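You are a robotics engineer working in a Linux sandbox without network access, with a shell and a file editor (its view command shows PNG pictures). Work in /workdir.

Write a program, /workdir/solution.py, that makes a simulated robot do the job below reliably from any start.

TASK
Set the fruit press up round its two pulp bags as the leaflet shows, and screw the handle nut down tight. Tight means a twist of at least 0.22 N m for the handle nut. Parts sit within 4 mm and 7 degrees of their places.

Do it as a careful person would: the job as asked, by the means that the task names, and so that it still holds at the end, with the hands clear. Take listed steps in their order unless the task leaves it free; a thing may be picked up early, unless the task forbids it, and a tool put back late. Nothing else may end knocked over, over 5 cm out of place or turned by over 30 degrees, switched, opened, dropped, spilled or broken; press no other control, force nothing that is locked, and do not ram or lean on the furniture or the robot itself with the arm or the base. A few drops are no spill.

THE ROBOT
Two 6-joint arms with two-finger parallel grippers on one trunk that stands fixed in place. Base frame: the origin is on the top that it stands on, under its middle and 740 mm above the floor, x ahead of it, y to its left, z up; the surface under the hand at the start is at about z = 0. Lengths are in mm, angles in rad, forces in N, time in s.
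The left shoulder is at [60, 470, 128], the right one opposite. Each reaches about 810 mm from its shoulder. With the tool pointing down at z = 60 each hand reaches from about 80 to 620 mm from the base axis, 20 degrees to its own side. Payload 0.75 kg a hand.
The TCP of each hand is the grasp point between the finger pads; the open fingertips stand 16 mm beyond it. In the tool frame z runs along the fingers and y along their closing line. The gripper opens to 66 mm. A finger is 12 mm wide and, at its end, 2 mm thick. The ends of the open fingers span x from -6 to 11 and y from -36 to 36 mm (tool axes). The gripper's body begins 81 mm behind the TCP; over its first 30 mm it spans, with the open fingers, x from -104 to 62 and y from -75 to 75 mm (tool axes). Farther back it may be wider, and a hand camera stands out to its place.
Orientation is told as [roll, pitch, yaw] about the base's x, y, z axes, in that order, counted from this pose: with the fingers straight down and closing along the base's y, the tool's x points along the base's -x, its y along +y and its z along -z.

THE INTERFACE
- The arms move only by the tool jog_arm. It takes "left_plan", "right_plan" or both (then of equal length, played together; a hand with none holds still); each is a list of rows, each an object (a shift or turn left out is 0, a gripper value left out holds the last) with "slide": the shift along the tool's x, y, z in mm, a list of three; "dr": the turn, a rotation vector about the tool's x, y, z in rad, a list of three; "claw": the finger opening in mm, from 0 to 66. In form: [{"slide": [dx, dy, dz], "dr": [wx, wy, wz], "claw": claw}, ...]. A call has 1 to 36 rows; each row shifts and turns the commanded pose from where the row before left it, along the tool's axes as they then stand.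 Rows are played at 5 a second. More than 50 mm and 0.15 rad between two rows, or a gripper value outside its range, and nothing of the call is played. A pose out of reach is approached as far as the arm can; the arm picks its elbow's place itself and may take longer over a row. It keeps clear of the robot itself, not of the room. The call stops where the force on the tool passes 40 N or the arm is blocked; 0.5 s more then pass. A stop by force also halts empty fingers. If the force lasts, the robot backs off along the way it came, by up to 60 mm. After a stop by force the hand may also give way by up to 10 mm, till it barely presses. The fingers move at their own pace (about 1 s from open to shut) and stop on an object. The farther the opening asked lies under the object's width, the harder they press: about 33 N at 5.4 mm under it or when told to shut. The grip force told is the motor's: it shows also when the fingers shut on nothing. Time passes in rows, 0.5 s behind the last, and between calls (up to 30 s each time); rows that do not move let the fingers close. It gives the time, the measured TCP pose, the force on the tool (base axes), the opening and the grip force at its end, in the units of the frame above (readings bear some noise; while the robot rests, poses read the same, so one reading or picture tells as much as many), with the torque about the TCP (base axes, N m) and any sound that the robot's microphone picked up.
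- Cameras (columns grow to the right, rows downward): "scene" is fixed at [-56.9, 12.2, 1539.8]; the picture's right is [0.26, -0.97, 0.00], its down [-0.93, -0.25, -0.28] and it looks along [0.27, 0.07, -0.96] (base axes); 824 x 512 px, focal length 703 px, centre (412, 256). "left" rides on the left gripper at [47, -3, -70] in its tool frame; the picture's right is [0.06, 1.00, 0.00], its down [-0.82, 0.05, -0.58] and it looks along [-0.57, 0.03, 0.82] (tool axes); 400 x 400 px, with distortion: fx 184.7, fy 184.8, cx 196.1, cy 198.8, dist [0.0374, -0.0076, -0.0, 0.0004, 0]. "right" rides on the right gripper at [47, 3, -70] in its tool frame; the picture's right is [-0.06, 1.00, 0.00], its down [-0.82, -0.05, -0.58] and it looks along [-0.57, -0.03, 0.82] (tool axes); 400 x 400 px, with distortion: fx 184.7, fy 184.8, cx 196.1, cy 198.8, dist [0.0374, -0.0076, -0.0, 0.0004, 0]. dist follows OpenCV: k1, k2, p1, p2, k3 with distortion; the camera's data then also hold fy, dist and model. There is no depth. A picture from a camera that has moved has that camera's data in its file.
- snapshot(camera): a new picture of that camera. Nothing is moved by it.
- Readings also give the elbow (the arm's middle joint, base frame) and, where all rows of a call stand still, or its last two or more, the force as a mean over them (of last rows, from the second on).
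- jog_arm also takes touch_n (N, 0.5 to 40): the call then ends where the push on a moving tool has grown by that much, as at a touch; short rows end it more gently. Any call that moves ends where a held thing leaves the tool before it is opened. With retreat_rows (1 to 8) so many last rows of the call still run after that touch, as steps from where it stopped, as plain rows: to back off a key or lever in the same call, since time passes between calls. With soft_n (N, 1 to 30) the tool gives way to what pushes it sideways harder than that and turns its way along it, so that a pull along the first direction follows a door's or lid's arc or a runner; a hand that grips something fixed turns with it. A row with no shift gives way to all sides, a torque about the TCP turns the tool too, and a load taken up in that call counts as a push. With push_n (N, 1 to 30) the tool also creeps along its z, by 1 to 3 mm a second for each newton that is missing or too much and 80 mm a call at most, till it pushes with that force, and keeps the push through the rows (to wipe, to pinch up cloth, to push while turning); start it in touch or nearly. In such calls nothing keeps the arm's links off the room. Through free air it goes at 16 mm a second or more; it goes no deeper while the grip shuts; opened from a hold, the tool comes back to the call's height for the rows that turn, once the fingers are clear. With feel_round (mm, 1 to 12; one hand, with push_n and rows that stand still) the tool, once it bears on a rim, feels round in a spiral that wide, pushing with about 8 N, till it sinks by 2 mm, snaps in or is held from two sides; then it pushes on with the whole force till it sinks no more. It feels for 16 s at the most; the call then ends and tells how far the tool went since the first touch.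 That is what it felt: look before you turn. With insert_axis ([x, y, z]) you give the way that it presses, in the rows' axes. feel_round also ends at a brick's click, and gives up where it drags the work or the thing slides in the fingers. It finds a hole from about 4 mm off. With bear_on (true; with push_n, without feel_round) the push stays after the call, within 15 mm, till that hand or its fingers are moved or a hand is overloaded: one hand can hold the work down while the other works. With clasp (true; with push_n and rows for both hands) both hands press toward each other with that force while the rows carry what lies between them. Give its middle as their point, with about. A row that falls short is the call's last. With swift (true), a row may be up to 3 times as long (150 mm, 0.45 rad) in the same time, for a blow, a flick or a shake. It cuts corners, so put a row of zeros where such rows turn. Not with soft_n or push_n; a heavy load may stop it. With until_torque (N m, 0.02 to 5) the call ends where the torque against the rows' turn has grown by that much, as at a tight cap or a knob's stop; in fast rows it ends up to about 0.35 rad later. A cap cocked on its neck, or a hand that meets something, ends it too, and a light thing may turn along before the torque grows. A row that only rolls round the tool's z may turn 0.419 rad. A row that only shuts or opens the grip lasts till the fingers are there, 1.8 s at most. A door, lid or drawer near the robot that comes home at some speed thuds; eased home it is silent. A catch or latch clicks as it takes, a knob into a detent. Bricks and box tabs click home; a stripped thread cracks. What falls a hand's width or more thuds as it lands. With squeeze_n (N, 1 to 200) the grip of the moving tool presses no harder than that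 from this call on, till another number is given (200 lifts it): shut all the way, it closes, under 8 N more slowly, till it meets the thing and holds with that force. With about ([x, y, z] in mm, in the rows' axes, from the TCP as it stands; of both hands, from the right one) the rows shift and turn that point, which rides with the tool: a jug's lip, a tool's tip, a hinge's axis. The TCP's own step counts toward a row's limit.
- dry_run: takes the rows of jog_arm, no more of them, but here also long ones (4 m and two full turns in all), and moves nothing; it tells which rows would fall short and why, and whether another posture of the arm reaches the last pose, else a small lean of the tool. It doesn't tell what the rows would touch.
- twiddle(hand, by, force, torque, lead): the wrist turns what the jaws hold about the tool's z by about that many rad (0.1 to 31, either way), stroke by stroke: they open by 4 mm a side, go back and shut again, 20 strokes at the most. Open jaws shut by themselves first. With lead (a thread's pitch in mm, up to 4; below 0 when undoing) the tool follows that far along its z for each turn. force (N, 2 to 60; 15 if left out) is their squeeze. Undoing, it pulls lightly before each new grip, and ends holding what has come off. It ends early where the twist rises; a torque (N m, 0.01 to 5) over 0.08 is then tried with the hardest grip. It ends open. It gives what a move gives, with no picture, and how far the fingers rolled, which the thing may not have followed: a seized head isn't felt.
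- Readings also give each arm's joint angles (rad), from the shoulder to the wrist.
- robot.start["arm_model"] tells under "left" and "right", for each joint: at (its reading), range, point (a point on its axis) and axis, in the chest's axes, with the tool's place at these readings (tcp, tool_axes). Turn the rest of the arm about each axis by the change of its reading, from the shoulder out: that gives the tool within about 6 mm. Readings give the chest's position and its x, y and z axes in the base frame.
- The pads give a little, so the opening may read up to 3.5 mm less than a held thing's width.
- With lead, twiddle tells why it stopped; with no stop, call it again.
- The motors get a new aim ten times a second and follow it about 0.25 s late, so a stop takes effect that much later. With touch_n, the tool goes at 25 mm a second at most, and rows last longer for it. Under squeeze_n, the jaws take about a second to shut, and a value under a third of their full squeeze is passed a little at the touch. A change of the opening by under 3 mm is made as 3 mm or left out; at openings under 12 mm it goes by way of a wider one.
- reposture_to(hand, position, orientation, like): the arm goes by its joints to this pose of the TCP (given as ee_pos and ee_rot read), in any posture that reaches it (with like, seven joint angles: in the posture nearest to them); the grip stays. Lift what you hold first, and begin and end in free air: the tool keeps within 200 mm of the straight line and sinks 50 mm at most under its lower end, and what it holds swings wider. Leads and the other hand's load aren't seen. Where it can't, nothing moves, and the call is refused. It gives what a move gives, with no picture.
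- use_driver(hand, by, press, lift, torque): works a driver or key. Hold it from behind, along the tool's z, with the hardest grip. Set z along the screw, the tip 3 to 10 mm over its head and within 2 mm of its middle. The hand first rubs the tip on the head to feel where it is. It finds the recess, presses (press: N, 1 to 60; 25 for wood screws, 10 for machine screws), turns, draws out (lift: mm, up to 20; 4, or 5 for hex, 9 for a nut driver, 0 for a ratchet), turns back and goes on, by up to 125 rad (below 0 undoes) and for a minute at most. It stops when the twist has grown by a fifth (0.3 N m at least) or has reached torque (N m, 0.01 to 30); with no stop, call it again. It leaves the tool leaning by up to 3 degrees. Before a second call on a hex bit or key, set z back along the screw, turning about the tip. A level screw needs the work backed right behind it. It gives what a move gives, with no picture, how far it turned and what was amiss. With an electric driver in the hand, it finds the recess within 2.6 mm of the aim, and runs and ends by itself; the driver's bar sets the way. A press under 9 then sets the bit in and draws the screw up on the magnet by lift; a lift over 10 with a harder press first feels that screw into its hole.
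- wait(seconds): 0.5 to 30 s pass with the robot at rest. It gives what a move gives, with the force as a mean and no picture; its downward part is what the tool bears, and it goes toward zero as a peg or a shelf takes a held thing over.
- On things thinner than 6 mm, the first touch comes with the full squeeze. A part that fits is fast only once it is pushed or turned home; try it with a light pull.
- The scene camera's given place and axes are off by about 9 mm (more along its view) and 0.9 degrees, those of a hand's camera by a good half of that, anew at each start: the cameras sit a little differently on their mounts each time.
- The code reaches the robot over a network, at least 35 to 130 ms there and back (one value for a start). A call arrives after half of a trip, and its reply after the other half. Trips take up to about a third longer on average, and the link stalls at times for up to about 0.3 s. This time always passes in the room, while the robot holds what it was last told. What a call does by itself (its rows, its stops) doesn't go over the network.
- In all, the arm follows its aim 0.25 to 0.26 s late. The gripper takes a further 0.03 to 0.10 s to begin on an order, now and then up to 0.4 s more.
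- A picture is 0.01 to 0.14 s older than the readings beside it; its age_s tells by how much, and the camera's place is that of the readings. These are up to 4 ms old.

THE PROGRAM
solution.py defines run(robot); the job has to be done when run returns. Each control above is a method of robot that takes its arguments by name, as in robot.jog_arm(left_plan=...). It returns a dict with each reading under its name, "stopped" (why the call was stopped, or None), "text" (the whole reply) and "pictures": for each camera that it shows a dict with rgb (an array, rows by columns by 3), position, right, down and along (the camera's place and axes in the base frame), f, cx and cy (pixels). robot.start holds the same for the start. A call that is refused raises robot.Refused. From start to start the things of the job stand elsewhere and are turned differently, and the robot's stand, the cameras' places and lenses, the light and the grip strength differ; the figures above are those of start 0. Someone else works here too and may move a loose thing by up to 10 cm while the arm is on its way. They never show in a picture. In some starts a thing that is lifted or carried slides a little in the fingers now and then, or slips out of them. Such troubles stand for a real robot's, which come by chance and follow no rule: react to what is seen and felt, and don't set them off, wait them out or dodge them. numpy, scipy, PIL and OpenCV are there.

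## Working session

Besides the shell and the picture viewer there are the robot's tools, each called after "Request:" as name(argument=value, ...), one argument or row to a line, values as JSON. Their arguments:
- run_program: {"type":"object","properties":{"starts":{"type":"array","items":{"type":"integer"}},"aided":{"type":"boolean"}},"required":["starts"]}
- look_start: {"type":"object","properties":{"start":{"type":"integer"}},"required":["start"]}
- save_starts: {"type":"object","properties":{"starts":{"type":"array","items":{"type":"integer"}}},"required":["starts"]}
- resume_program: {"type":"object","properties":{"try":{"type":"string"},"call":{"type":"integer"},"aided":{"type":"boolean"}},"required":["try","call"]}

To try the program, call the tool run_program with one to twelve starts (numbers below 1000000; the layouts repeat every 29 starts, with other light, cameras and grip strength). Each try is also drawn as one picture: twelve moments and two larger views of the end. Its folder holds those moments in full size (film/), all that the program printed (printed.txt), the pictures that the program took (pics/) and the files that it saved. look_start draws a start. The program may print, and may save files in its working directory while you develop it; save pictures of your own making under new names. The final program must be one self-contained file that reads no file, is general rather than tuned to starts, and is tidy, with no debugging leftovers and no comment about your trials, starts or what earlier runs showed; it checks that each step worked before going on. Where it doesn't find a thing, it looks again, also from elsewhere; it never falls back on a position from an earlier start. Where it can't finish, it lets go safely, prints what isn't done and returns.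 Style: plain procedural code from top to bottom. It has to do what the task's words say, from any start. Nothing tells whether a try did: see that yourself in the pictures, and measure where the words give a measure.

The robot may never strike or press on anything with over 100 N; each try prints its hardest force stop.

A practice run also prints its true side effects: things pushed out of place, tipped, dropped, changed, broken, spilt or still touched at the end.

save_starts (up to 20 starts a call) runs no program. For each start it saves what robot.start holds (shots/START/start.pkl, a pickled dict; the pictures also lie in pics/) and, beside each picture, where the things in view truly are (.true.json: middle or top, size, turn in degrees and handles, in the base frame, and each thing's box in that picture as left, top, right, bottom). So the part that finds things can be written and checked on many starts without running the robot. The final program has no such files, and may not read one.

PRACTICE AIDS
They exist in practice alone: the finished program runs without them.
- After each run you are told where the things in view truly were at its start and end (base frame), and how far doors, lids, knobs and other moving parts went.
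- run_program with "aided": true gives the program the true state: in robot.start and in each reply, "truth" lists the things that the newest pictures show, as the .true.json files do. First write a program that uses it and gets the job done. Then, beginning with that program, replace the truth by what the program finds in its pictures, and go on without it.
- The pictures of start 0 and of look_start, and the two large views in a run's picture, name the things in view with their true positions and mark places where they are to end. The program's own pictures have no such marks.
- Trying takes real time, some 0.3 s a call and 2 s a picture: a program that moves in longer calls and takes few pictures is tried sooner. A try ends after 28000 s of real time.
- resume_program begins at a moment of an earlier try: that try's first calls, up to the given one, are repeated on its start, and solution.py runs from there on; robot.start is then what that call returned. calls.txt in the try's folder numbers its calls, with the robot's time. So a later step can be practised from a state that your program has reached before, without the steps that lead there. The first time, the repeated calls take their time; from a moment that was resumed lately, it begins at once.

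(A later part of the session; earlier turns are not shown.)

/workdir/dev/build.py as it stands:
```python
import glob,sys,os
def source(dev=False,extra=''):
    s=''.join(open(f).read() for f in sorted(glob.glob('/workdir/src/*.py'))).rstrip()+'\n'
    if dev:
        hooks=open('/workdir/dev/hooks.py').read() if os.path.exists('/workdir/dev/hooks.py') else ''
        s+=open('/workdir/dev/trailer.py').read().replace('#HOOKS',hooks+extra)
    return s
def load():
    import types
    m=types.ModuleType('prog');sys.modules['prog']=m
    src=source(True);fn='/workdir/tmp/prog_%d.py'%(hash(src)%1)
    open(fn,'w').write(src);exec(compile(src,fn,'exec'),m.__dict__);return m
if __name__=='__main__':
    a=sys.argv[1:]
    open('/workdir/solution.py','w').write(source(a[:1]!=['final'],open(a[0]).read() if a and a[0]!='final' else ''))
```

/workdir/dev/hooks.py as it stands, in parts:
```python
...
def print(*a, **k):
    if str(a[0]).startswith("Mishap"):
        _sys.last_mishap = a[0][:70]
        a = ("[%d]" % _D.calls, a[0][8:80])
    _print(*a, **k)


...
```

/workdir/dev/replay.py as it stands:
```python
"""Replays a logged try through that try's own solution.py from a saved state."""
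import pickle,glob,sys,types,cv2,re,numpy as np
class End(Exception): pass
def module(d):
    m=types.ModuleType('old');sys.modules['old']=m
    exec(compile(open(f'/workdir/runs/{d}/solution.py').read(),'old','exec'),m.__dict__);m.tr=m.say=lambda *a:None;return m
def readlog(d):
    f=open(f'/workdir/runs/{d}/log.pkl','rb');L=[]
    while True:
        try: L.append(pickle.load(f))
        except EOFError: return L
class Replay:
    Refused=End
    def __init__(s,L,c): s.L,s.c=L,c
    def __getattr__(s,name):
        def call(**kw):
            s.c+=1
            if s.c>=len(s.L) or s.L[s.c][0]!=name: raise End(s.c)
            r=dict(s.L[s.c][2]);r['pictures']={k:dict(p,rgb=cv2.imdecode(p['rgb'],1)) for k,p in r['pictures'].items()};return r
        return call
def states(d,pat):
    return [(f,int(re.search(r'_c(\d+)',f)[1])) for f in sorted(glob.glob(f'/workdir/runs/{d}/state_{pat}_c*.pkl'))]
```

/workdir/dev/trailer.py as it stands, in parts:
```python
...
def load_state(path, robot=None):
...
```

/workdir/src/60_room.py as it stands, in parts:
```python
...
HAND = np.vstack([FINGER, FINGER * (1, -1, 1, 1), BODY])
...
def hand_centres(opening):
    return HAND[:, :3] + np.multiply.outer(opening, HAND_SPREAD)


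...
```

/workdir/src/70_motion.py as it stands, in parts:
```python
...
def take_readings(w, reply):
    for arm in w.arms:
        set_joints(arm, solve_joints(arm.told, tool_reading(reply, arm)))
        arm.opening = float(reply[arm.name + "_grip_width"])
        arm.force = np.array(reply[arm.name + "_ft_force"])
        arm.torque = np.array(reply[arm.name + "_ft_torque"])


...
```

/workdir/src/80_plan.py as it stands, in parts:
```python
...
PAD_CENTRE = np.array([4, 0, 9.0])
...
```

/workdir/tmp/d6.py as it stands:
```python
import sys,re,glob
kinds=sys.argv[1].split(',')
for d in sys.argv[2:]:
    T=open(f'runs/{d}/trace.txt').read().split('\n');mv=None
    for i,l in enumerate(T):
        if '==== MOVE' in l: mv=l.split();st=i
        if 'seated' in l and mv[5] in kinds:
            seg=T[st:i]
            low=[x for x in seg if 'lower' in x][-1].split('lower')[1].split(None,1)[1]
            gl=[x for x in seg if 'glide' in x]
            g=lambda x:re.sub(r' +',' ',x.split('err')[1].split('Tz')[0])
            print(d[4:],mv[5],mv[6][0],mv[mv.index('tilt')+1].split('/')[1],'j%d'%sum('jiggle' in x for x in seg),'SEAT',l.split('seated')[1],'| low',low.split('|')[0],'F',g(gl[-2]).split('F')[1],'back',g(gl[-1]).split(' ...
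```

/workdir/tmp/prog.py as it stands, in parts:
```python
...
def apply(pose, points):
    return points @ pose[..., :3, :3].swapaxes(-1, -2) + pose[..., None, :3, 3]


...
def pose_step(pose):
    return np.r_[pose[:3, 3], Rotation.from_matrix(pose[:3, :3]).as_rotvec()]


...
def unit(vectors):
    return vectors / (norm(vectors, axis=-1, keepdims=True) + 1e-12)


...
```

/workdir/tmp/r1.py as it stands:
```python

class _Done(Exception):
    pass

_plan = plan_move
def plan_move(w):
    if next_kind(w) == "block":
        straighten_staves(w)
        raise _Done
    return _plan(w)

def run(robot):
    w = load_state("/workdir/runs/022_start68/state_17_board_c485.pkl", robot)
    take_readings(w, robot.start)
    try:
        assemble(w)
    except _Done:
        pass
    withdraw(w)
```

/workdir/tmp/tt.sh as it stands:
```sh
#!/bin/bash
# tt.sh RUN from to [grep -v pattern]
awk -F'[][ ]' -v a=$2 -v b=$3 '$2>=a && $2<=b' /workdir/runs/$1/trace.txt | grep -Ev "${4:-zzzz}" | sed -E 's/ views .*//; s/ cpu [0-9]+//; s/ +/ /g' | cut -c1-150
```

View /workdir/tmp/a.png

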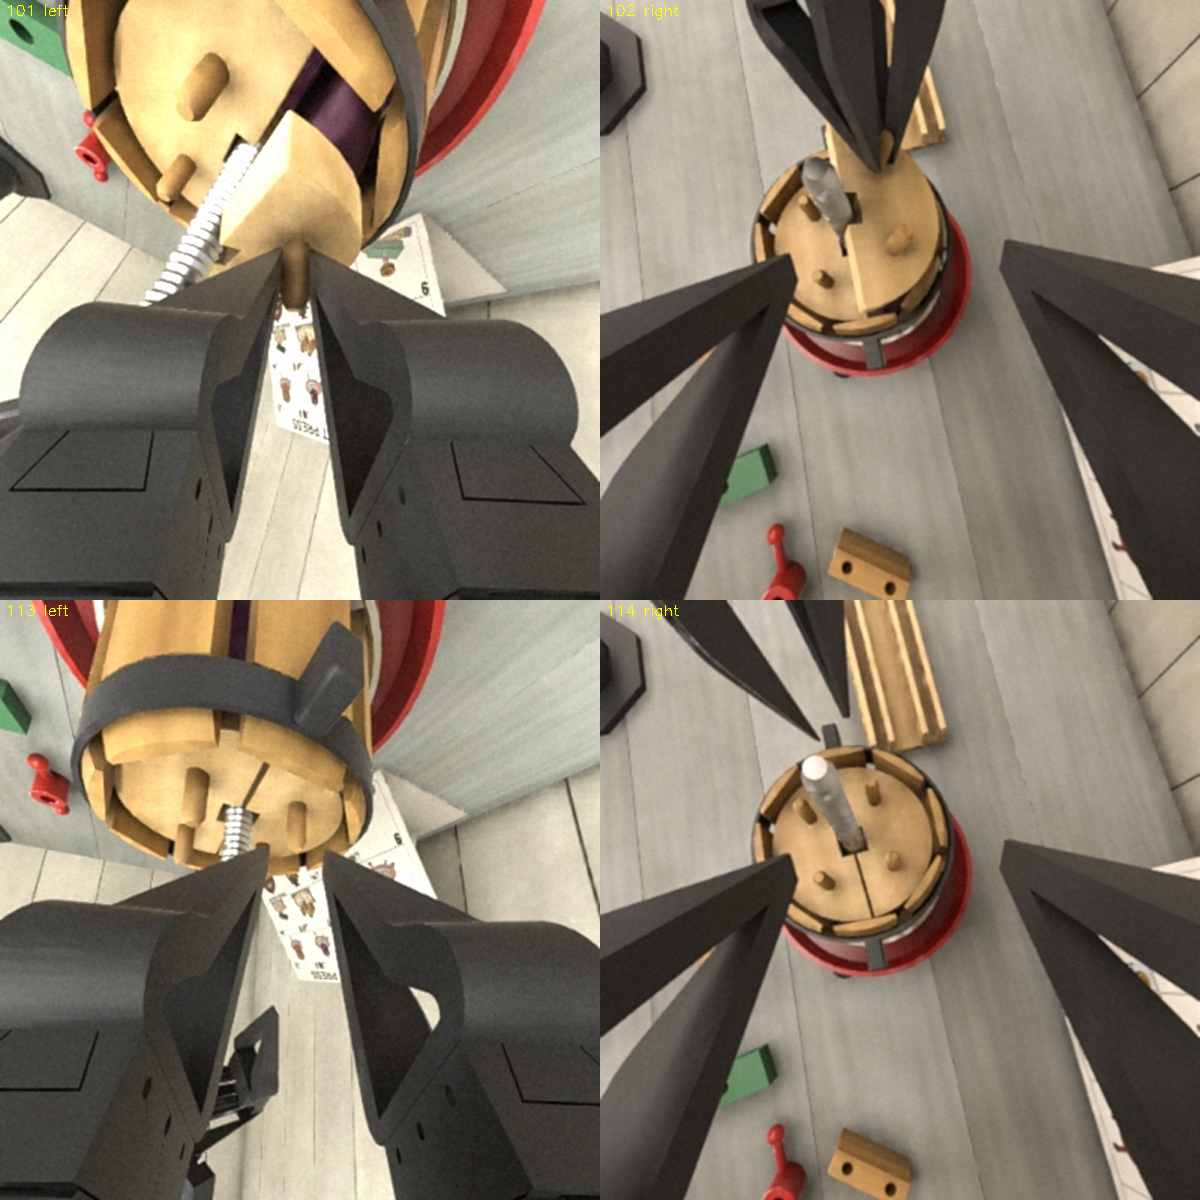

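```bash
cd /workdir; cat > tmp/d7.py <<'E'
import sys;sys.path.insert(0,'tmp')
from d4 import *
for d in sys.argv[2:]:
  L=readlog(d);T=open(f'runs/{d}/trace.txt').read().split('\n');S=states(d,'??_*')
  for i,l in enumerate(T):
    if '==== MOVE' in l: mv=l.split()
    if 'seated' in l and mv[5]==sys.argv[1]:
        c=int(l[1:].split()[0]);k=c-3
        f=[f for f,cc in S if cc<c]
        w=load_state(f[-1]);arm=[a for a in w.arms if a.name==mv[6]][0];o=[];Ts=[];J=[];arm.load=None
        for j in (k-1,k,k+1):
            take_readings(w,L[j][2]);Ts.append(arm.tool);J.append(arm.joints)
        op=L[k][2][arm.name+'_grip_width']
        room=cKDTree(np.vstack([apply(t.pose,t.shape.skin) for t in w.things if t.placed and t.kind in('stave','hoop')]))
        g=lambda t,op:(room.query(apply(t,hand_centres(op)))[0]-HAND[:,3]).min()
        s1,s2=pose_step(inv(Ts[0])@Ts[1]),pose_step(inv(Ts[1])@Ts[2])
        P=inv(w.tray)@Ts[0];rad=unit(apply(P,PAD_CENTRE)[0,:2]);az=np.degrees(np.arctan2(np.cross(rad,P[:2,Z]),rad@P[:2,Z]))
        F=[(L[j][2][arm.name+'_ft_force']@Ts[0][:3,:3]).round(0)[1] for j in range(k-4,k+2) if L[j][0]=='jog_arm']
        print(d[4:],mv[6][0],l.split('seated')[1].split('|')[1][-6:],'open',s1[:3].round(1),'back',s2[:3].round(1),'gap shut %.1f open %.1f'%(g(Ts[0],9),g(Ts[0],op)),'az %.0f'%az,'tilt %.0f'%np.degrees(np.arccos(-P[2,2])),'Fy',*F)
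E
timeout 300 python tmp/d7.py board $(ls runs | grep '^02[1-4]') 2>&1 | grep -v Deprec | grep -v "P=inv" | sed -E 's/ +/ /g'
```

```text
start35 r 4 0.0) open [ 0.4 -0.3 2. ] back [ -1.8 1. -55.8] gap shut 15.8 open 14.5 az -171 tilt 11 Fy 1.0 -1.0 -0.0 -1.0 1.0 -1.0
start35 r 3 0.7) open [1.2 0.2 2. ] back [ 1.5 -0.6 -56.5] gap shut 8.3 open 5.1 az 136 tilt 30 Fy -4.0 -1.0 0.0 0.0 -2.0 -1.0
start36 r -0.7) open [-1.2 1. -1.2] back [ 0.9 -0.6 -55.9] gap shut 8.4 open 7.3 az -173 tilt 30 Fy -0.0 2.0 -1.0 -1.0 0.0 -1.0
start36 l 8 0.3) open [-0.4 -0.4 1.3] back [ -0.3 -0.5 -53.9] gap shut 6.9 open 3.7 az -138 tilt 30 Fy 1.0 0.0 0.0 0.0 1.0 1.0
start55 r 1 4.5) open [0.5 0.4 1.9] back [ 0.4 0.2 -53.4] gap shut 8.0 open 7.1 az -175 tilt 30 Fy 1.0 -0.0 0.0 0.0 -0.0 0.0
start55 l -2.9) open [ 0.7 -0.2 0.1] back [ 0.7 -6.9 -50.2] gap shut 9.2 open 4.8 az -109 tilt 41 Fy 4.0 3.0 1.0 1.0 -1.0 2.0
start38 r -0.2) open [0.4 0.1 0.3] back [ 0.4 0.2 -54.7] gap shut 8.1 open 7.0 az -166 tilt 30 Fy 1.0 -1.0 0.0 0.0 0.0 -0.0
start38 l -0.4) open [ 3. -0.5 1.7] back [ 0.7 -0.7 -54.3] gap shut 8.1 open 4.0 az -106 tilt 41 Fy -1.0 -1.0 0.0 0.0 -0.0 1.0
start51 r 2 0.3) open [-0. 2.3 0.3] back [ 1.2 -0.5 -53.7] gap shut 7.2 open 6.3 az -169 tilt 30 Fy 0.0 -1.0 0.0 -0.0 1.0 0.0
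start51 l 1 0.3) open [ 1.6 -0.6 0.8] back [ 1.7 -0.4 -56. ] gap shut 4.1 open 3.3 az -170 tilt 51 Fy 1.0 0.0 0.0 3.0 1.0 -4.0
start52 r -1.3) open [ 1.1 -2.5 2.7] back [ 1. 0.1 -54.8] gap shut 1.3 open 1.2 az 158 tilt 56 Fy -3.0 1.0 0.0 1.0 0.0 3.0
start52 l -2.5) open [-0.1 -0.7 1.6] back [ 0. -0. -55.4] gap shut 6.5 open 3.2 az -139 tilt 30 Fy 5.0 1.0 1.0 0.0 -1.0 -1.0
start60 r -0.0) open [ 1.2 -0.3 0.6] back [ -0.3 2.4 -55. ] gap shut 13.4 open 12.0 az -170 tilt 20 Fy 1.0 -0.0 -0.0 1.0 -0.0 0.0
start60 l -0.1) open [ 1.3 -0.2 1.2] back [ 1. -0. -54.6] gap shut 7.2 open 5.0 az -136 tilt 41 Fy 3.0 1.0 -1.0 0.0 0.0 0.0
start63 l -0.1) open [ 0.6 -2. 1.8] back [ 0.7 0.2 -54.3] gap shut 14.1 open 12.7 az 171 tilt 21 Fy -1.0 0.0 1.0 1.0 0.0 1.0
start63 l -3.1) open [ 1.1 -0.2 1.9] back [ 0.5 0.9 -53.1] gap shut 7.7 open 4.9 az -135 tilt 30 Fy 2.0 4.0 3.0 0.0 1.0 -0.0
start64 r 4 0.3) open [-0.4 2.7 1.5] back [ 0.4 -0.9 -52.3] gap shut 9.8 open 8.7 az -171 tilt 11 Fy 0.0 -1.0 0.0 -0.0 -0.0 1.0
start64 r -1.1) open [0. 0.8 0.6] back [ 1.7 -1.6 -54.4] gap shut 6.4 open 3.2 az 139 tilt 31 Fy -1.0 -2.0 -3.0 -1.0 -2.0 -1.0
start66 l -0.0) open [ 0.9 -0.7 2.6] back [ -0.5 -0.5 -54.1] gap shut 14.5 open 13.4 az 174 tilt 11 Fy -1.0 0.0 1.0 0.0 1.0 -0.0
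start66 l 2 0.4) open [1.9 0.1 1.7] back [ 0.9 -0.5 -53.6] gap shut 7.4 open 4.3 az -138 tilt 32 Fy 5.0 1.0 1.0 3.0 3.0 1.0
start68 r 1 2.3) open [0.7 6.7 1.9] back [ 0.8 0.7 -54. ] gap shut 6.9 open 6.1 az -172 tilt 29 Fy 0.0 -2.0 -1.0 -1.0 -1.0 -0.0
start70 r 2 0.7) open [ 1.7 -0.3 2.2] back [ -0.6 0.5 -57.1] gap shut 5.6 open 4.8 az 163 tilt 40 Fy -2.0 1.0 0.0 -0.0 0.0 2.0
start70 l -0.9) open [-0.8 -3.7 -0.2] back [ -0.5 3.9 -52. ] gap shut 8.2 open 3.8 az -108 tilt 30 Fy -0.0 -1.0 -0.0 -0.0 -2.0 0.0
start71 l -1.0) open [-0.1 -0.4 0. ] back [ 0.6 -1. -50.2] gap shut 12.6 open 11.3 az 170 tilt 11 Fy 0.0 0.0 1.0 0.0 1.0 -1.0
start71 l -0.3) open [ 0.5 -0.1 -0.1] back [ -2. 0.2 -54.7] gap shut 9.4 open 4.5 az -107 tilt 30 Fy -1.0 -1.0 0.0 0.0 0.0 -0.0
start75 r -0.3) open [ 0.1 0.1 -0. ] back [ 3.1 -0.3 -51.6] gap shut 10.6 open 7.3 az -133 tilt 20 Fy 7.0 7.0 6.0 5.0 -0.0 -6.0
start75 r 1 0.0) open [-0.2 0.2 0. ] back [ 3.3 -1.1 -52.6] gap shut 6.8 open 3.7 az 140 tilt 31 Fy -0.0 0.0 1.0 1.0 -0.0 -1.0
start79 r 6 1.3) open [ 1.1 -0.1 1.5] back [ 0.1 1.4 -54.2] gap shut 14.3 open 12.8 az -166 tilt 10 Fy 1.0 0.0 -1.0 -0.0 0.0 0.0
start79 r -0.7) open [0.4 0.4 0.7] back [ 1.5 -1.1 -52.6] gap shut 9.5 open 6.1 az 139 tilt 21 Fy -3.0 -3.0 -2.0 -1.0 -0.0 0.0
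start68 r 3 5.0) open [0.1 0.3 0. ] back [ 1. 0.9 -54.5] gap shut 5.8 open 4.9 az -167 tilt 30 Fy -1.0 -1.0 -0.0 -1.0 0.0 -0.0
start68 l 4 3.1) open [ 0.8 2.7 -0. ] back [ 1. -5.2 -52.3] gap shut 7.7 open 4.1 az -111 tilt 41 Fy 1.0 1.0 1.0 1.0 1.0 1.0
start68 r 1 1.2) open [-0.1 -0.2 -0.7] back [ 0.3 0.3 -55. ] gap shut 7.7 open 6.6 az -166 tilt 30 Fy 0.0 0.0 -1.0 -0.0 -0.0 1.0
start68 l 5 4.8) open [-0.2 2.9 0.2] back [ 2.1 -3.5 -53.1] gap shut 6.3 open 2.4 az -112 tilt 41 Fy 3.0 1.0 1.0 1.0 3.0 2.0
```

```bash
cd /workdir
for d in $(ls runs | grep ^022); do echo "$d: $(cat runs/$d/printed.txt | cut -c1-70 | tr '\n' ';')"; done | cut -c1-900; tmp/tt.sh 022_start70 52 110 "route|settle" | head -60
```

```text
022_start38: [53 130s] map 22 cpu 63 ba 0.39;[326] a stave does not sit right.;[386] a stave does not sit right.;[845 1699s] tighten 0.49;The press is set up and its nut is tight.;[848 1706s] END cpu 148 MB 265;
022_start51: [53 126s] map 22 cpu 63 ba 0.39 le 0.39 ho 0.33;[295] a stave does not sit right.;[799 1472s] tighten 0.53;The press is set up and its nut is tight.;[802 1479s] END cpu 144 MB 271;
022_start52: [53 126s] map 22 cpu 61 ;[786 1409s] tighten 0.45;The press is set up and its nut is tight.;[789 1415s] END cpu 127 MB 272;
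022_start60: [53 129s] map 22 cpu 62 ;[635] a nut is no longer as it was.;[704] a nut does not sit right.;[863 1724s] tighten 0.50;The press is set up and its nut is tight.;[866 1730s] END cpu 155 MB 270;
022_start63: [53 131s] map 22 cpu 62 ra 0.29;[833 1561s] tighten 0.46;The press is set up and its nut is tight.;[836 1568s] END cpu 125 MB 259;
022_start64: [53 125s] map 22 cpu 61 ;[62] a floor slipped out of the right hand.;[372] a stave slipped out of the left hand.;[469] a stave slipped out of the right hand.;[881 1632s] tighten 0.12;[968 1817s] tighten 0.51;The press is set up and its nut is tight.;[971 1824s] END cpu 172 MB 262;
022_start66: [53 126s] map 22 cpu 64 ho 0.36 wa 0.39;[659] a block slipped out of the left hand.;[911 1651s] tighten 0.39;The press is set up and its nut is tight.;[914 1658s] END cpu 145 MB 276;
022_start68: [53 130s] map 22 cpu 64 ;[625] a board does not go down into its place.;[656] a board is no longer as it was.;[801] a board slipped out of the left hand.;[906] a board does not go down into its place.;[982] a board is no longer as it was.;[1041] the left arm was stopped in row 3 (left hand): the force on the;[1144] a board does not go down into its place.;[1273] the left arm was stopped in row 3 (left hand): the force on the;[1302] a board is no longer as it was.;[1433] the left arm was stopped in row 3 (left hand): the force on the;Not done: placing the board, placing the block, placing the plate, pla;[1458] hile withdrawing: a board slipped out of the left hand.;[1459 3055s] END cpu 259 MB 298;
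022_start70: [53 125s] map 22 cpu 63 ba 0.36;[58] the left arm was stopped in row 6 (left hand): the force on the t;[104] a floor slipped out of the left hand.;[225] a bag slipped out of the left hand.;[467] a stave slipped out of the left hand.;[624] a hoop slipped out of the left hand.;[747] a board does not go down into its place.;[834] a board does not go down into its place.;[941] a board does not go down into its place.;[1035] a board does not go down into its place.;[1145] a board does not go down into its place.;[1282] a board slipped out of the right hand.;[1524] a washer slipped out of the left hand.;[1709 3475s] tighten 0.57;The press is set up and its nut is tight.;[1712 3481s] END cpu 302 MB 260;
022_start71: [53 129s] map 22 cpu 63 ;[504] a board does not sit right.;[838 1626s] tighten 0.50;The press is set up and its nut is tight.;[841 1633s] END cpu 139 MB 259;
022_start75: [53 125s] map 22 cpu 62 ;[747 1340s] tighten 0.29;[758 1352s] tighten 0.49;The press is set up and its nut is tight.;[761 1361s] END cpu 119 MB 257;
022_start79: [53 125s] map 22 cpu 60 ;[802 1397s] tighten 0.50;The press is set up and its nut is tight.;[805 1405s] END cpu 124 MB 268;
[53 125] RECOVER None None
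[53 125] ==== MOVE 1 floor left press usual tilt 30/30 w 56 from [266. 354. 12.] to [399. 104. 50.] lift [ 0. 0. 38.]
[54 159] travel True left err 4.9
[55 166] travel True right err 1.5
[56 166] locate (-0.4 -0.0 1.8 | 0.1 -0.1 0.1) merit 0.72
[57 167] glide 38 err [0.5 0.1 1.7] F [ 0.2 -0.7 0.6] Tz 0.03
[58 169] RECOVER [218.13 324.55 36.51] Mishap: the left arm was stopped in row 6 (left hand): the force on th
[59 170] fingers left 66.0 -> 66.0
[60 172] glide 55 err [ 0.3 -1.3 1.7] F [-0.1 0. -1.4] Tz -0.06
[61 176] travel True left err 2.5
[62 180] travel True right err 8.2
[63 180] travel True left err 3.2
[64 186] travel True right err 3.7
[65 186] travel True left err 4.3
[66 193] travel True right err 2.4
[68 199] travel True right err 1.8
[69 202] travel True left err 3.3
[70 202] travel True right err 2.1
[71 207] travel True left err 2.3
[72 207] travel True right err 2.2
[73 213] travel True left err 1.4
[74 213] travel True right err 2.2
[75 217] travel True left err 0.9
[76 217] RECHECK floor 0.72 at [266. 354. 14.] up [0. 0. 1.] gone
[76 217] SEEK floor 7
[77 230] travel True left err 1.2
[78 236] travel True right err 2.7
[79 236] travel True left err 3.1
[80 243] travel True right err 4.1
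[81 243] travel True left err 4.0
[83 252] travel True right err 0.9
[85 259] travel True right err 3.0
[86 263] travel True left err 3.7
[87 263] travel True right err 3.3
[88 267] travel True left err 1.9
[89 267] travel True right err 3.5
[91 277] travel True left err 4.1
[92 277] travel True right err 3.7
[93 281] travel True left err 0.9
[94 281] SEEK floor 7
[94 281] CLOSELY True False
[94 281] ==== MOVE 2 floor left press usual tilt 30/30 w 56 from [285. 413. 12.] to [399. 104. 50.] lift [ 0. 0. 38.]
[95 290] travel True left err 2.0
[96 294] travel True right err 4.0
[97 294] locate (0.6 0.1 1.9 | 0.1 -0.0 0.1) merit 0.82
[98 296] glide 37 err [ 1.2 -0.9 0.8] F [-0.4 0.2 2.5] Tz -0.03
[99 298] glide 32 err [-1.1 -0.3 1.2] F [1.1 1.1 1.2] Tz -0.08
[100 298] glide 1 err [-1.7 -0.4 -2.3] F [-2.9 -1. 0.3] Tz -0.02
[101 299] glide 2 err [ 0.1 0.1 -1. ] F [-0.4 0.4 -1.2] Tz 0.03
[102 300] fingers left 0 -> 58.8
[103 302] glide 38 err [-2.6 1.7 -1.9] F [ 0. -1.4 -6.2] Tz 0.03
[104 306] RECOVER [291.24 308.88 126.68] Mishap: a floor slipped out of the left hand.
[105 310] travel True left err 3.0
[106 315] travel True right err 3.6
[107 315] travel True left err 3.7
[108 321] travel True right err 4.0
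[109 321] travel True left err 4.7
[110 328] travel True right err 1.7
```

```bash
cd /workdir && ls && wc -l src/*.py && cat src/99_run.py && cat src/92_staves.py
```

```text
bench
dev
pics
runs
shots
solution.py
src
start0
tmp
    81 src/10_geometry.py
    99 src/20_arms.py
   199 src/30_parts.py
   299 src/40_vision.py
   265 src/50_search.py
   150 src/55_fallen.py
   214 src/60_room.py
   147 src/70_motion.py
   567 src/80_plan.py
   180 src/85_survey.py
   256 src/90_handle.py
    51 src/92_staves.py
   110 src/95_nut.py
   106 src/99_run.py
  2724 total


# ---------------------------------------------------------------- the job

def holders(w):
    return [arm for arm in w.arms if arm.load]


def back_out(w, arm):
    """Lifts a load that has not found its place clear of it."""
    move, thing = w.move, arm.load
    if move.stations is not None and norm(thing.pose[:2, 3] - move.seat[:2, 3]) < 15:
        for station in move.stations[::-1]:
            if height_over(thing, station) < 0:
                glide(w, arm, station @ inv(arm.grip), 5)
    elif apply(thing.pose, thing.shape.skin)[:, Z].min() < LIFT / 2:
        glide(w, arm, shift(z=LIFT) @ arm.tool, 8)


def free_hands(w):
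    """Draws the hands back from whatever they are close to, and sets down what they hold."""
    for arm in w.arms:
        if arm.load:
            back_out(w, arm)
            measure_load(w, arm, None, 10, True)
        elif finger_gap(w, arm) < 12:
            let_go(w, arm, min(max(arm.opening + GAPE, 20), WIDE_OPEN))
    for _ in range(3):
        for arm in holders(w):
            move = plan_held(w, arm, False)
            if not move:
                raise RuntimeError(f"there is no way to set a {arm.load.kind} down")
            carry_out(w, move)


def work_on(w, spot):
    """Carries on with the job after a mishap at this spot, to its end or to the next mishap."""
    free_hands(w)
    find_again(w, spot)
    for _ in range(80):
        if not next_kind(w):
            return screw_down(w)
        w.attempt, w.last_spot, move = None, None, plan_move(w)
        if not move:
            for thing in of_kind(w, next_kind(w)):
                thing.sure = thing.placed or thing.held
            raise RuntimeError(f"a {next_kind(w)} is not to be found or not to be reached")
        if move.thing.kind == "board" and move.goal != "table" and not holders(w):
            straighten_staves(w)
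        carry_out(w, move)
    raise RuntimeError("the work does not get on")


def assemble(w):
    """Does the job, trying again after mishaps as long as that gets it further; tells if it is done."""
    placed, fruitless, spot = 0, 0, None
    while fruitless < 10:
        try:
            work_on(w, spot)
            return True
        except (RuntimeError, w.robot.Refused) as mishap:
            print(f"Mishap: {mishap}.")
        spot, now = w.last_spot, sum(thing.placed for thing in w.things)
        placed, fruitless = max(placed, now), 1 if now > placed else fruitless + 1
        for arm in w.arms:
            arm.failures = arm.failures[-6:] if fruitless > 1 else []
        if w.attempt:
            w.attempt[0].failures.append(w.attempt[1])
        w.attempt = None
    return False


def set_down_here(w):
    """Lowers what a hand still holds until it rests on something, and lets it go."""
    for arm in holders(w):
        height = apply(arm.load.pose, arm.load.shape.skin)[:, Z].min()
        lower(w, arm, shift(z=-height) @ arm.load.pose, 0)
        let_go(w, arm, min(arm.opening + GAPE, WIDE_OPEN))


def park(w):
    for arm in w.arms:
        go(w, arm, PARKED)


def withdraw(w):
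    """Leaves the hands empty and clear of the press."""
    for step in (free_hands, set_down_here, park):
        try:
            step(w)
        except (RuntimeError, w.robot.Refused) as mishap:
            print(f"Mishap while withdrawing: {mishap}.")


def run(robot):
    w = make_world(robot)
    rise_from_start(w)
    while not w.things and w.surveys < 3:
        map_table(w, survey(w, swing))
    if w.things and assemble(w):
        print("The press is set up and its nut is tight.")
    else:
        left = [kind for kind in STEPS
                if sum(thing.placed for thing in of_kind(w, kind)) < KINDS[kind].count]
        print(f"Not done: {''.join(f'placing the {kind}, ' for kind in left)}tightening the nut.")
    withdraw(w)


# ---------------------------------------------------------------- keeping the staves upright

FINGERTIP, STAVE_TOP = np.array([4, 0, 16.0]), np.array([-6.5, 0, 120])
# A stave whose top has come this close to the spindle bars the way to a board.
TIPPED = 54.0


def as_it_leans(w, views, stave):
    """A copy of a stave in the press, leaning as the views show it."""
    trials = [make_thing(w, "stave", stave.pose @ turn(Y, -lean * DEG), spread(0.4, 0.6, 0.4, 0.6, 1.2, 1))
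              for lean in range(-1, 8)]
    for trial in trials:
        adjust(views, [trial], [trial if item is stave else item for item in w.things], (3, 2), None, False)
    return max(trials, key=lambda trial: trial.support)


def push_upright(w, stave, tipped):
    """Reaches into the press with shut fingers, and pushes the top of a tipped stave outward."""
    azimuth, tilt, roll = corners(range(0, 360, 20), range(0, 51, 10), range(0, 360, 90)).T * DEG
    tips = apply(tipped.pose, STAVE_TOP + [(20, 0, 45), (-10, 0, 16), (-10, 0, -11)])
    ways = shift(*tips.T) @ (leaning(azimuth, tilt, roll) @ shift(*-FINGERTIP))[:, None]
    room, shut = make_room(w, [stave], [apply(tipped.pose, tipped.shape.skin)]), np.zeros(len(ways))
    prices = [tilt_price(ways[:, 0]) + 3 * rate(room, arm, ways[:, :2], shut, None)
              + rate(room, arm, ways[:, 1:], shut, None) for arm in w.arms]
    for side, way in cheapest(np.array(prices)):
        arm, (outside, above, inside) = w.arms[side], ways[way]
        balls = apply(inv(stave.pose) @ inside, hand_centres(0))
        front = (balls[:, X] + HAND[:, 3])[balls[:, Z] < STAVE_TOP[Z]].max()
        pushed = shift(*stave.pose[:3, X] * (STAVE_TOP[X] - 2 - front)) @ inside
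        travel(w, other_arm(w, arm), PARKED)
        set_fingers(w, arm, 0)
        travel(w, arm, solve_joints(arm, outside))
        settle(w, arm, above, 2)
        for tool, pace in ((inside, 6), (pushed, 3), (inside, 6), (above, 8), (outside, 10)):
            glide(w, arm, tool, pace)


def straighten_staves(w):
    """Looks into the press, and stands up the staves that have tipped inward."""
    for _ in range(3):
        views = look_round(w, apply(w.tray, circle(55, 130)), 165, w.things, 4)
        fit_to_press(w, views, [], 6)
        pairs = [(stave, as_it_leans(w, views, stave)) for stave in of_kind(w, "stave")]
        pairs = [(stave, seen) for stave, seen in pairs
                 if norm(apply(inv(w.tray) @ seen.pose, STAVE_TOP)[0, :2]) < TIPPED]
        if not pairs:
            return
        for stave, tipped in pairs:
            push_upright(w, stave, tipped)
```

```bash
cd /workdir && cat src/90_handle.py
```

```text
# ---------------------------------------------------------------- picking and placing

SQUEEZE = {"bag": 15}
IN_HAND_DOUBT = spread(2.5, 1, 2.5, 1.5, 3, 1.5)
FIXED_DOUBT = spread(0.15, 0.15, 0.15, 0.05, 0.05, 0.1)
SEATED_DOUBT = spread(0.4, 0.4, 0.3, 0.3, 0.3, 0.4)


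def make_way(w, move):
    """Parks the free arm if it stands where the working one has to go."""
    other = other_arm(w, move.arm)
    swept = cKDTree(arm_skin(move.arm, holder_postures(move), move.opening))
    if clearance(swept, other, other.joints, other.opening) < 19:
        travel(w, other, PARKED)


def locate(w, arm, thing):
    """Finds the thing afresh in a picture from the hand that is about to take it."""
    view, others = look(w, arm), [item for item in w.things if item is not thing]
    middle = shift(*middle_of(thing))
    nudges = [shift(x, y) @ turn(Z, yaw * DEG) for x, y, yaw in corners((-7, 0, 7), (-7, 0, 7), (-10, 10))]
    trials = []
    for poses in (look_alikes(thing.kind, thing.pose), middle @ nudges @ inv(middle) @ thing.pose):
        for pose in poses:
            trial = make_thing(w, thing.kind, pose, resting_doubt(pose, 4, 5, 2 if thing.held else 0.7))
            for spans in ((8, 5), (3, 2)):
                adjust([view], [trial], others + [trial], spans, free_views=False)
            trial.merit = trial.support * filling([view], trial, others)[0] - 0.1 * bool(trials)
            trials.append(trial)
        if max(trial.merit for trial in trials) > 0.55:
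            break
    best = max(trials, key=lambda trial: trial.merit)
    points = some_points(thing.shape, np.eye(4))
    if best.merit < 0.15 or misfit(best.pose, thing.pose, points) > 12:
        thing.sure = False
        raise RuntimeError(f"a {thing.kind} is no longer as it was")
    thing.pose, thing.merit = best.pose, best.merit


def let_go(w, arm, opening):
    if arm.load:
        arm.load.held, arm.load = False, None
    set_fingers(w, arm, opening)
    glide(w, arm, arm.tool @ shift(z=-55), 9)


def take_hold(w, move):
    """Looks at the thing from close by, goes in and shuts the fingers on it."""
    arm, thing = move.arm, move.thing
    locate(w, arm, thing)
    tool, thing.sure = thing.pose @ move.grip, False
    glide(w, arm, tool @ shift(z=-min(32, 12 + move.width)), 14)
    glide(w, arm, tool, 7)
    arrived = settle(w, arm, tool, 1.2) < 6
    if arrived:
        set_fingers(w, arm, 0, squeeze_n=SQUEEZE.get(thing.kind, 200))
    if not arrived or not move.width - 7 < arm.opening < max(move.width + 3, move.opening - 8):
        let_go(w, arm, move.opening)
        raise RuntimeError(f"the grip on a {thing.kind} missed")


def note_load(move, stance):
    """Notes that the thing now rides with the hand, and how it may be laid down."""
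    arm, thing = move.arm, move.thing
    arm.load, arm.grip, arm.held_width, arm.stance = thing, inv(move.hold), arm.opening, stance
    thing.held = thing.sure = True


def pick(w, move):
    arm = move.arm
    take_hold(w, move)
    note_load(move, shift(*-arm.tool[:3, 3]) @ arm.tool @ inv(move.hold))
    lifted = move.lift @ arm.tool
    glide(w, arm, lifted, 8)
    settle(w, arm, lifted, 4)
    arm.held_width = arm.opening


def press_parts(w):
    """The base and all that is in the press, as fixed marks for the cameras."""
    marks = [thing for thing in w.things if thing.kind == "base" or thing.placed]
    for thing in marks:
        thing.doubt = FIXED_DOUBT if thing.kind == "base" else SEATED_DOUBT
    return marks + [make_thing(w, "spindle", marks[0].pose, FIXED_DOUBT)]


def fit_to_press(w, views, things, span, carrier=None):
    """Fits the things in views that are themselves fitted to the press."""
    marks = press_parts(w)
    poses = [mark.pose for mark in marks]
    for spans in ((span, 0.6 * span), (2.5, 2)):
        adjust(views, things + marks, w.things, spans, carrier)
        for mark, pose in zip(marks, poses):
            mark.pose = pose
    if len(views) > 1 and max(view.support for view in views) < 0.25 and follow_press(w, views):
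        raise RuntimeError("the press has been pushed aside")


def seek_load(w, arm, views):
    """Finds a load that has sagged or turned in the fingers."""
    thing, pads = arm.load, arm.tool @ shift(*PAD_CENTRE)
    trials = []
    for x, z, degrees in [*corners([0], [0], (0, -8, 8, -17, 17, -27, 27)),
                          *corners((-6, 6), (-6, 6), (0, -12, 12)), (0, 15, 0)]:
        pose = pads @ shift(x, 0, z) @ turn(Y, degrees * DEG) @ inv(pads) @ arm.tool @ arm.grip
        trial = make_thing(w, thing.kind, pose, thing.doubt)
        scene = [trial if item is thing else item for item in w.things]
        adjust(views, [trial], scene, (9, 5, 2.5), free_views=False)
        trial.merit = trial.support * filling(views, trial, scene)[0] - norm((x, z, degrees)) / 300
        trials.append(trial)
    thing.pose = max(trials, key=lambda trial: trial.merit).pose


def measure_load(w, arm, watcher, span, doubtful=False):
    """Measures how the load sits in the fingers, against the press."""
    thing = arm.load
    thing.doubt = twists(inv(arm.grip) @ shift(*PAD_CENTRE)) @ IN_HAND_DOUBT
    if not doubtful:
        views = [look(w, camera) for camera in (arm, watcher) if camera]
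        fit_to_press(w, views, [thing], span, views[0])
    if doubtful or thing.support < 0.3:
        views = [look(w, camera) for camera in (arm, watcher) if camera]
        seek_load(w, arm, views)
        fit_to_press(w, views, [thing], 5, views[0])
    arm.grip = inv(arm.tool) @ thing.pose


def foot_points(arm):
    shape = arm.load.shape
    return apply(arm.grip, corners(*np.c_[shape.low, shape.high][:2] * 0.8, [0]))


def bring_over(w, move, station, watcher):
    """Holds the load at the station, as the cameras see it."""
    arm = move.arm
    for attempt in range(3):
        settle(w, arm, station @ inv(arm.grip), 1.5, foot_points(arm))
        measure_load(w, arm, watcher, 5)
        if misfit(arm.tool, station @ inv(arm.grip), foot_points(arm)) < 3:
            break
    settle(w, arm, station @ inv(arm.grip), 0.9, foot_points(arm))


def height_over(thing, seat):
    return thing.pose[Z, 3] - seat[Z, 3]


def jiggle(w, arm):
    """Shakes the load a little sideways and about its upright, to let it drop into its place."""
    pose, phase = arm.load.pose, np.linspace(0, 1, 34)[1:]
    swell = np.sin(np.pi * phase) ** 0.7
    poses = (shift(*(5 * swell * [np.cos(8 * np.pi * phase), np.sin(8 * np.pi * phase)])) @ pose
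             @ turn(Z, 2.5 * DEG * swell * np.sin(5 * np.pi * phase)))
    drive(w, arm, solve_joints(arm, poses @ inv(arm.grip)), 5)


def lower(w, arm, seat, jiggles=2):
    """Lowers the load to its seat in short steps, until it meets something; tells whether it got there."""
    owed = 0.0
    while height_over(arm.load, seat) > 0.3:
        height = height_over(arm.load, seat)
        if owed > 3.5 and height < 3:
            break
        if owed > 6:
            if not jiggles:
                return False
            jiggles, step = jiggles - 1, 0
            jiggle(w, arm)
        else:
            step = min(height + 1.2, 9, 9 - owed)
            aside = np.clip(0.5 * (seat - arm.load.pose)[:2, 3], -1, 1)
            glide(w, arm, shift(*aside, -step) @ arm.tool, 3)
        owed = max(0, owed + step - height + height_over(arm.load, seat))
    return True


def enter(w, arm, stations):
    """Lowers the load to the last station; one that goes in aslant is levelled on the way."""
    for aslant, level in zip(stations[:-1:2], stations[1::2]):
        if not lower(w, arm, aslant):
            return False
        glide(w, arm, level @ inv(arm.grip), 4)
    return lower(w, arm, stations[-1])


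def put(w, move, watcher):
    arm, (far, near, *rest) = move.arm, move.stations
    travel(w, arm, solve_joints(arm, far @ inv(arm.grip)))
    measure_load(w, arm, watcher, 10)
    settle(w, arm, far @ inv(arm.grip), 2 if move.goal == "press" else 6, foot_points(arm))
    for attempt in range(4):
        glide(w, arm, near @ inv(arm.grip), 6)
        bring_over(w, move, near, watcher)
        if move.goal == "table":
            lower(w, arm, move.seat, 0)
        if move.goal == "table" or enter(w, arm, rest):
            return let_go(w, arm, move.opening)
    raise RuntimeError(f"a {move.thing.kind} does not go down into its place")


def check_seat(w, move):
    """Looks whether the thing sits in its place, and marks it as placed if so."""
    thing, views, fits = move.thing, [look(w, arm) for arm in w.arms], []
    for drop in (12, 0) if thing.kind == "nut" else (0,):
        thing.pose, thing.doubt = shift(z=-drop) @ move.seat, spread(1.2, 1.2, 1, 1.2, 1.2, 1.5)
        fit_to_press(w, views, [thing], 5)
        fits.append((thing.support, thing.pose))
    support, thing.pose = max(fits, key=lambda fit: fit[0])
    thing.placed = thing.sure = (support > 0.25 and filling(views, thing, w.things)[0] > 0.6
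                                 and sits_in(thing, move.seat))
    if not thing.placed:
        raise RuntimeError(f"a {thing.kind} does not sit right")


def hand_over(w, move):
    """Brings the load to where the hands meet, and lets the other hand take it."""
    giver, onward = move.arm, move.onward
    travel(w, giver, solve_joints(giver, move.seat @ inv(giver.grip)))
    facing = reach(onward.arm, move.thing.pose @ onward.grip @ shift(z=-STANDOFF))
    if np.isnan(facing).any() or not go(w, onward.arm, facing, onward.opening):
        raise RuntimeError("the hands cannot meet")
    measure_load(w, giver, onward.arm, 10, True)
    take_hold(w, onward)
    let_go(w, giver, move.opening)
    note_load(onward, np.eye(4))


def post_watcher(w, move):
    """Takes the free hand to where it sees the thing arrive; returns that arm, or None."""
    vantage, watcher = plan_watch(w, move), other_arm(w, move.arm)
    return watcher if vantage is not None and go(w, watcher, vantage, WIDE_OPEN) else None


def carry_out(w, move):
    """Makes the move. After an unusual grip it only lifts and measures the thing, to be planned anew."""
    arm, thing, w.move = move.arm, move.thing, move
    w.attempt = arm, thing.pose @ move.grip
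    make_way(w, move)
    if not arm.load:
        travel(w, arm, holder_postures(move)[0], move.opening)
    if not arm.load and not move.usual:
        pick(w, move)
        return measure_load(w, arm, None, 10, True)
    watcher = None if move.goal == "hand" else post_watcher(w, move)
    if not arm.load:
        pick(w, move)
    w.attempt = arm, move.seat @ move.hold
    if move.goal == "hand":
        return hand_over(w, move)
    put(w, move, watcher)
    if move.goal == "press":
        return check_seat(w, move)
    thing.pose, thing.regrips, thing.sure = move.seat, thing.regrips + 1, standing(move.seat)
    return locate(w, arm, thing)
```

```bash
cd /workdir && python dev/build.py && ls runs | tail -20 && tmp/tt.sh 022_start70 50 62 "zzzz" | cut -c1-220 | head -50
```

```text
020_start52
020_start55
021_start35
021_start36
021_start52
021_start55
022_start38
022_start51
022_start52
022_start60
022_start63
022_start64
022_start66
022_start68
022_start70
022_start71
022_start75
022_start79
023_start68
024_start68
[53 125] RECOVER None None
[53 125] ==== MOVE 1 floor left press usual tilt 30/30 w 56 from [266. 354. 12.] to [399. 104. 50.] lift [ 0. 0. 38.]
[53 125] route 34 pts mingap 45
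[54 159] travel True left err 4.9
[54 159] route 27 pts mingap 60
[55 166] travel True right err 1.5
[56 166] locate (-0.4 -0.0 1.8 | 0.1 -0.1 0.1) merit 0.72
[57 167] glide 38 err [0.5 0.1 1.7] F [ 0.2 -0.7 0.6] Tz 0.03
[58 169] RECOVER [218.13 324.55 36.51] Mishap: the left arm was stopped in row 6 (left hand): the force on th
[59 170] fingers left 66.0 -> 66.0
[60 172] glide 55 err [ 0.3 -1.3 1.7] F [-0.1 0. -1.4] Tz -0.06
[60 172] route 35 pts mingap 43
[61 176] travel True left err 2.5
[61 176] route 30 pts mingap 48
[62 180] travel True right err 8.2
```

```bash
cd /workdir && cat src/70_motion.py
```

```text
# ---------------------------------------------------------------- moving the arms

# Per joint, in rad: the lag from friction, and what each mm of the hand's lever adds to it and to the sag.
FRICTION_LAG = np.array([2.8, -1.8, 2.5, 2.5, 3, 2]) / 1e3
FRICTION_GROWTH = np.array([0, 3.1, 1.5, 0, 0, 0]) / 1e5
SAG_GROWTH = np.array([0, 3.7, 3, 0, 0, 0]) / 1e5
TURN_LEVER = 333.0


def tool_reading(reply, arm):
    pose = shift(*reply[arm.name + "_ee_pos"])
    pose[:3, :3] = Rotation.from_euler("xyz", reply[arm.name + "_ee_rot"]).as_matrix()
    return pose @ FINGERS_DOWN


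def set_joints(arm, joints):
    arm.joints, arm.tool = joints, tool_pose(arm, joints)
    if arm.load:
        arm.load.pose = arm.tool @ arm.grip


def take_readings(w, reply):
    for arm in w.arms:
        set_joints(arm, solve_joints(arm.told, tool_reading(reply, arm)))
        arm.opening = float(reply[arm.name + "_grip_width"])
        arm.force = np.array(reply[arm.name + "_ft_force"])
        arm.torque = np.array(reply[arm.name + "_ft_torque"])


def jog(w, arm, rows, **options):
    """Plays the rows. Raises if the load is lost or the arm is stopped; a torque stop is returned."""
    for first in range(0, len(rows), 36):
        reply = w.robot.jog_arm(**{arm.name + "_plan": rows[first:first + 36]}, **options)
        take_readings(w, reply)
        stop, w.last_spot = reply["stopped"], arm.tool[:3, 3]
        if stop:
            arm.lead = np.array([0, 1, 1, 0, 0, 0.0])
        if arm.load and (arm.opening < arm.held_width / 2 - 0.5 or "left the tool" in str(stop)):
            lost, arm.load = arm.load, None
            forget(w, lost)
            raise RuntimeError(f"a {lost.kind} slipped out of the {arm.name} hand")
        if stop and "until_torque" not in options:
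            raise RuntimeError(f"the {arm.name} arm was {stop.split(';')[0]}")
        if stop:
            return stop
    return None


def set_fingers(w, arm, opening, **options):
    jog(w, arm, [{"claw": float(opening)}], **options)


def straight(start, end, spacing=8):
    """Poses along the straight way from one pose to another, without the first."""
    step = pose_step(inv(start) @ end)
    count = int(max(norm(step[:3]), TURN_LEVER * norm(step[3:])) / spacing) + 1
    return np.array([start @ step_pose(step * (k + 1) / count) for k in range(count)])


def aims_for(arm, joints):
    """Tool poses that lead the soft arm through these postures against its weight and friction."""
    upper, fore, _, tool = links(arm.told, joints)
    levers = np.zeros_like(joints)
    for k, link in ((1, upper), (2, fore)):
        levers[:, k] = norm((tool @ shift(z=-110) - link)[:, :2, 3], axis=1)
    bands = np.maximum(FRICTION_LAG + FRICTION_GROWTH * levers, 0.002)
    leads = [arm.lead]
    for change in np.diff(joints, axis=0):
        leads.append(np.clip(leads[-1] + change / 0.002, -1, 1))
    arm.lead = leads[-1]
    return tool_pose(arm.told, joints + bands * leads - SAG_GROWTH * levers)


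def drive(w, arm, path, pace, opening=None, **options):
    """Runs the arm through these joint angles at so many mm a row."""
    path = np.vstack([arm.joints, path])
    tools = tool_pose(arm.told, path)
    steps = np.array([pose_step(step) for step in inv(tools[:-1]) @ tools[1:]])
    lengths = np.max([norm(steps[:, :3], axis=1), TURN_LEVER * norm(steps[:, 3:], axis=1),
                      230 * abs(np.diff(path, axis=0)).max(1)], 0) + 1e-6
    along = np.r_[0, np.cumsum(lengths)]
    fine = np.linspace(0, along[-1], 200)
    speed = np.interp(fine, along[1:], np.broadcast_to(pace, lengths.shape))
    speed[[0, -1]] = np.minimum(speed[[0, -1]], 2)
    speed = np.sqrt((speed ** 2 + 24 * abs(fine[:, None] - fine)).min(1))
    clock = np.r_[0, np.cumsum(np.diff(fine) * 2 / (speed[1:] + speed[:-1]))]
    marks = np.interp(np.linspace(0, clock[-1], int(clock[-1]) + 2), clock, fine)
    joints = np.stack([np.interp(marks, along, angles) for angles in path.T], 1)
    aims = aims_for(arm, joints)
    aims = np.vstack([aims[:1]] + [straight(*pair, 49.5) for pair in zip(aims, aims[1:])])
    rows = [{"slide": step[:3].tolist(), "dr": step[3:].tolist()}
            for step in map(pose_step, inv(aims[:-1]) @ aims[1:])]
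    if opening is not None:
        rows[-min(len(rows), 6)]["claw"] = float(opening)
    return jog(w, arm, rows, **options)


def glide(w, arm, tool, pace=10, opening=None):
    drive(w, arm, solve_joints(arm, straight(arm.tool, tool)), pace, opening)


def misfit(tool, goal, points):
    """How far the worst of these points of the tool is from its goal; the height counts less."""
    return norm((apply(tool, points) - apply(goal, points)) * (1, 1, 0.45), axis=1).max()


def settle(w, arm, tool, tolerance, points=corners([4], [-25, 25], [16])):
    """Corrects the soft arm until these points of the tool are within the tolerance; returns their error."""
    for attempt in range(9):
        error = misfit(arm.tool, tool, points)
        if error < tolerance * (1 + attempt / 8) or attempt == 8:
            return error
        glide(w, arm, arm.tool @ step_pose(pose_step(inv(arm.tool) @ tool) * (1 - 0.6 / (1 + error))), 6)


def go(w, arm, goal, opening=None):
    """Takes the arm to the goal if there is a clear way, and tells whether there was."""
    if norm((goal - arm.joints) * JOINT_LEVERS) < (40 if goal is PARKED else 2):
        if opening and abs(opening - arm.opening) > 1:
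            set_fingers(w, arm, opening)
        return True
    route = find_route(w, arm, goal)
    if route is None:
        return False
    path, gaps = route
    drive(w, arm, path, np.clip(0.9 * gaps, 8, 38), opening)
    if norm((arm.tool - tool_pose(arm, goal))[:3, 3]) > 22:
        set_joints(arm, goal)
        drive(w, arm, path[:-8:-1], 12)
        raise RuntimeError(f"the {arm.name} arm met something on its way")
    return True


def travel(w, arm, goal, opening=None):
    """Takes the arm to the goal, parking the other arm if it bars all ways."""
    if not go(w, arm, goal, opening):
        if not (go(w, other_arm(w, arm), PARKED) and go(w, arm, goal, opening)):
            raise RuntimeError(f"the {arm.name} arm finds no clear way")


def look(w, arm):
    picture = w.robot.snapshot(camera=arm.name)["pictures"][arm.name]
    view = make_view(w, arm, picture)
    set_joints(arm, view.joints)
    return view
```

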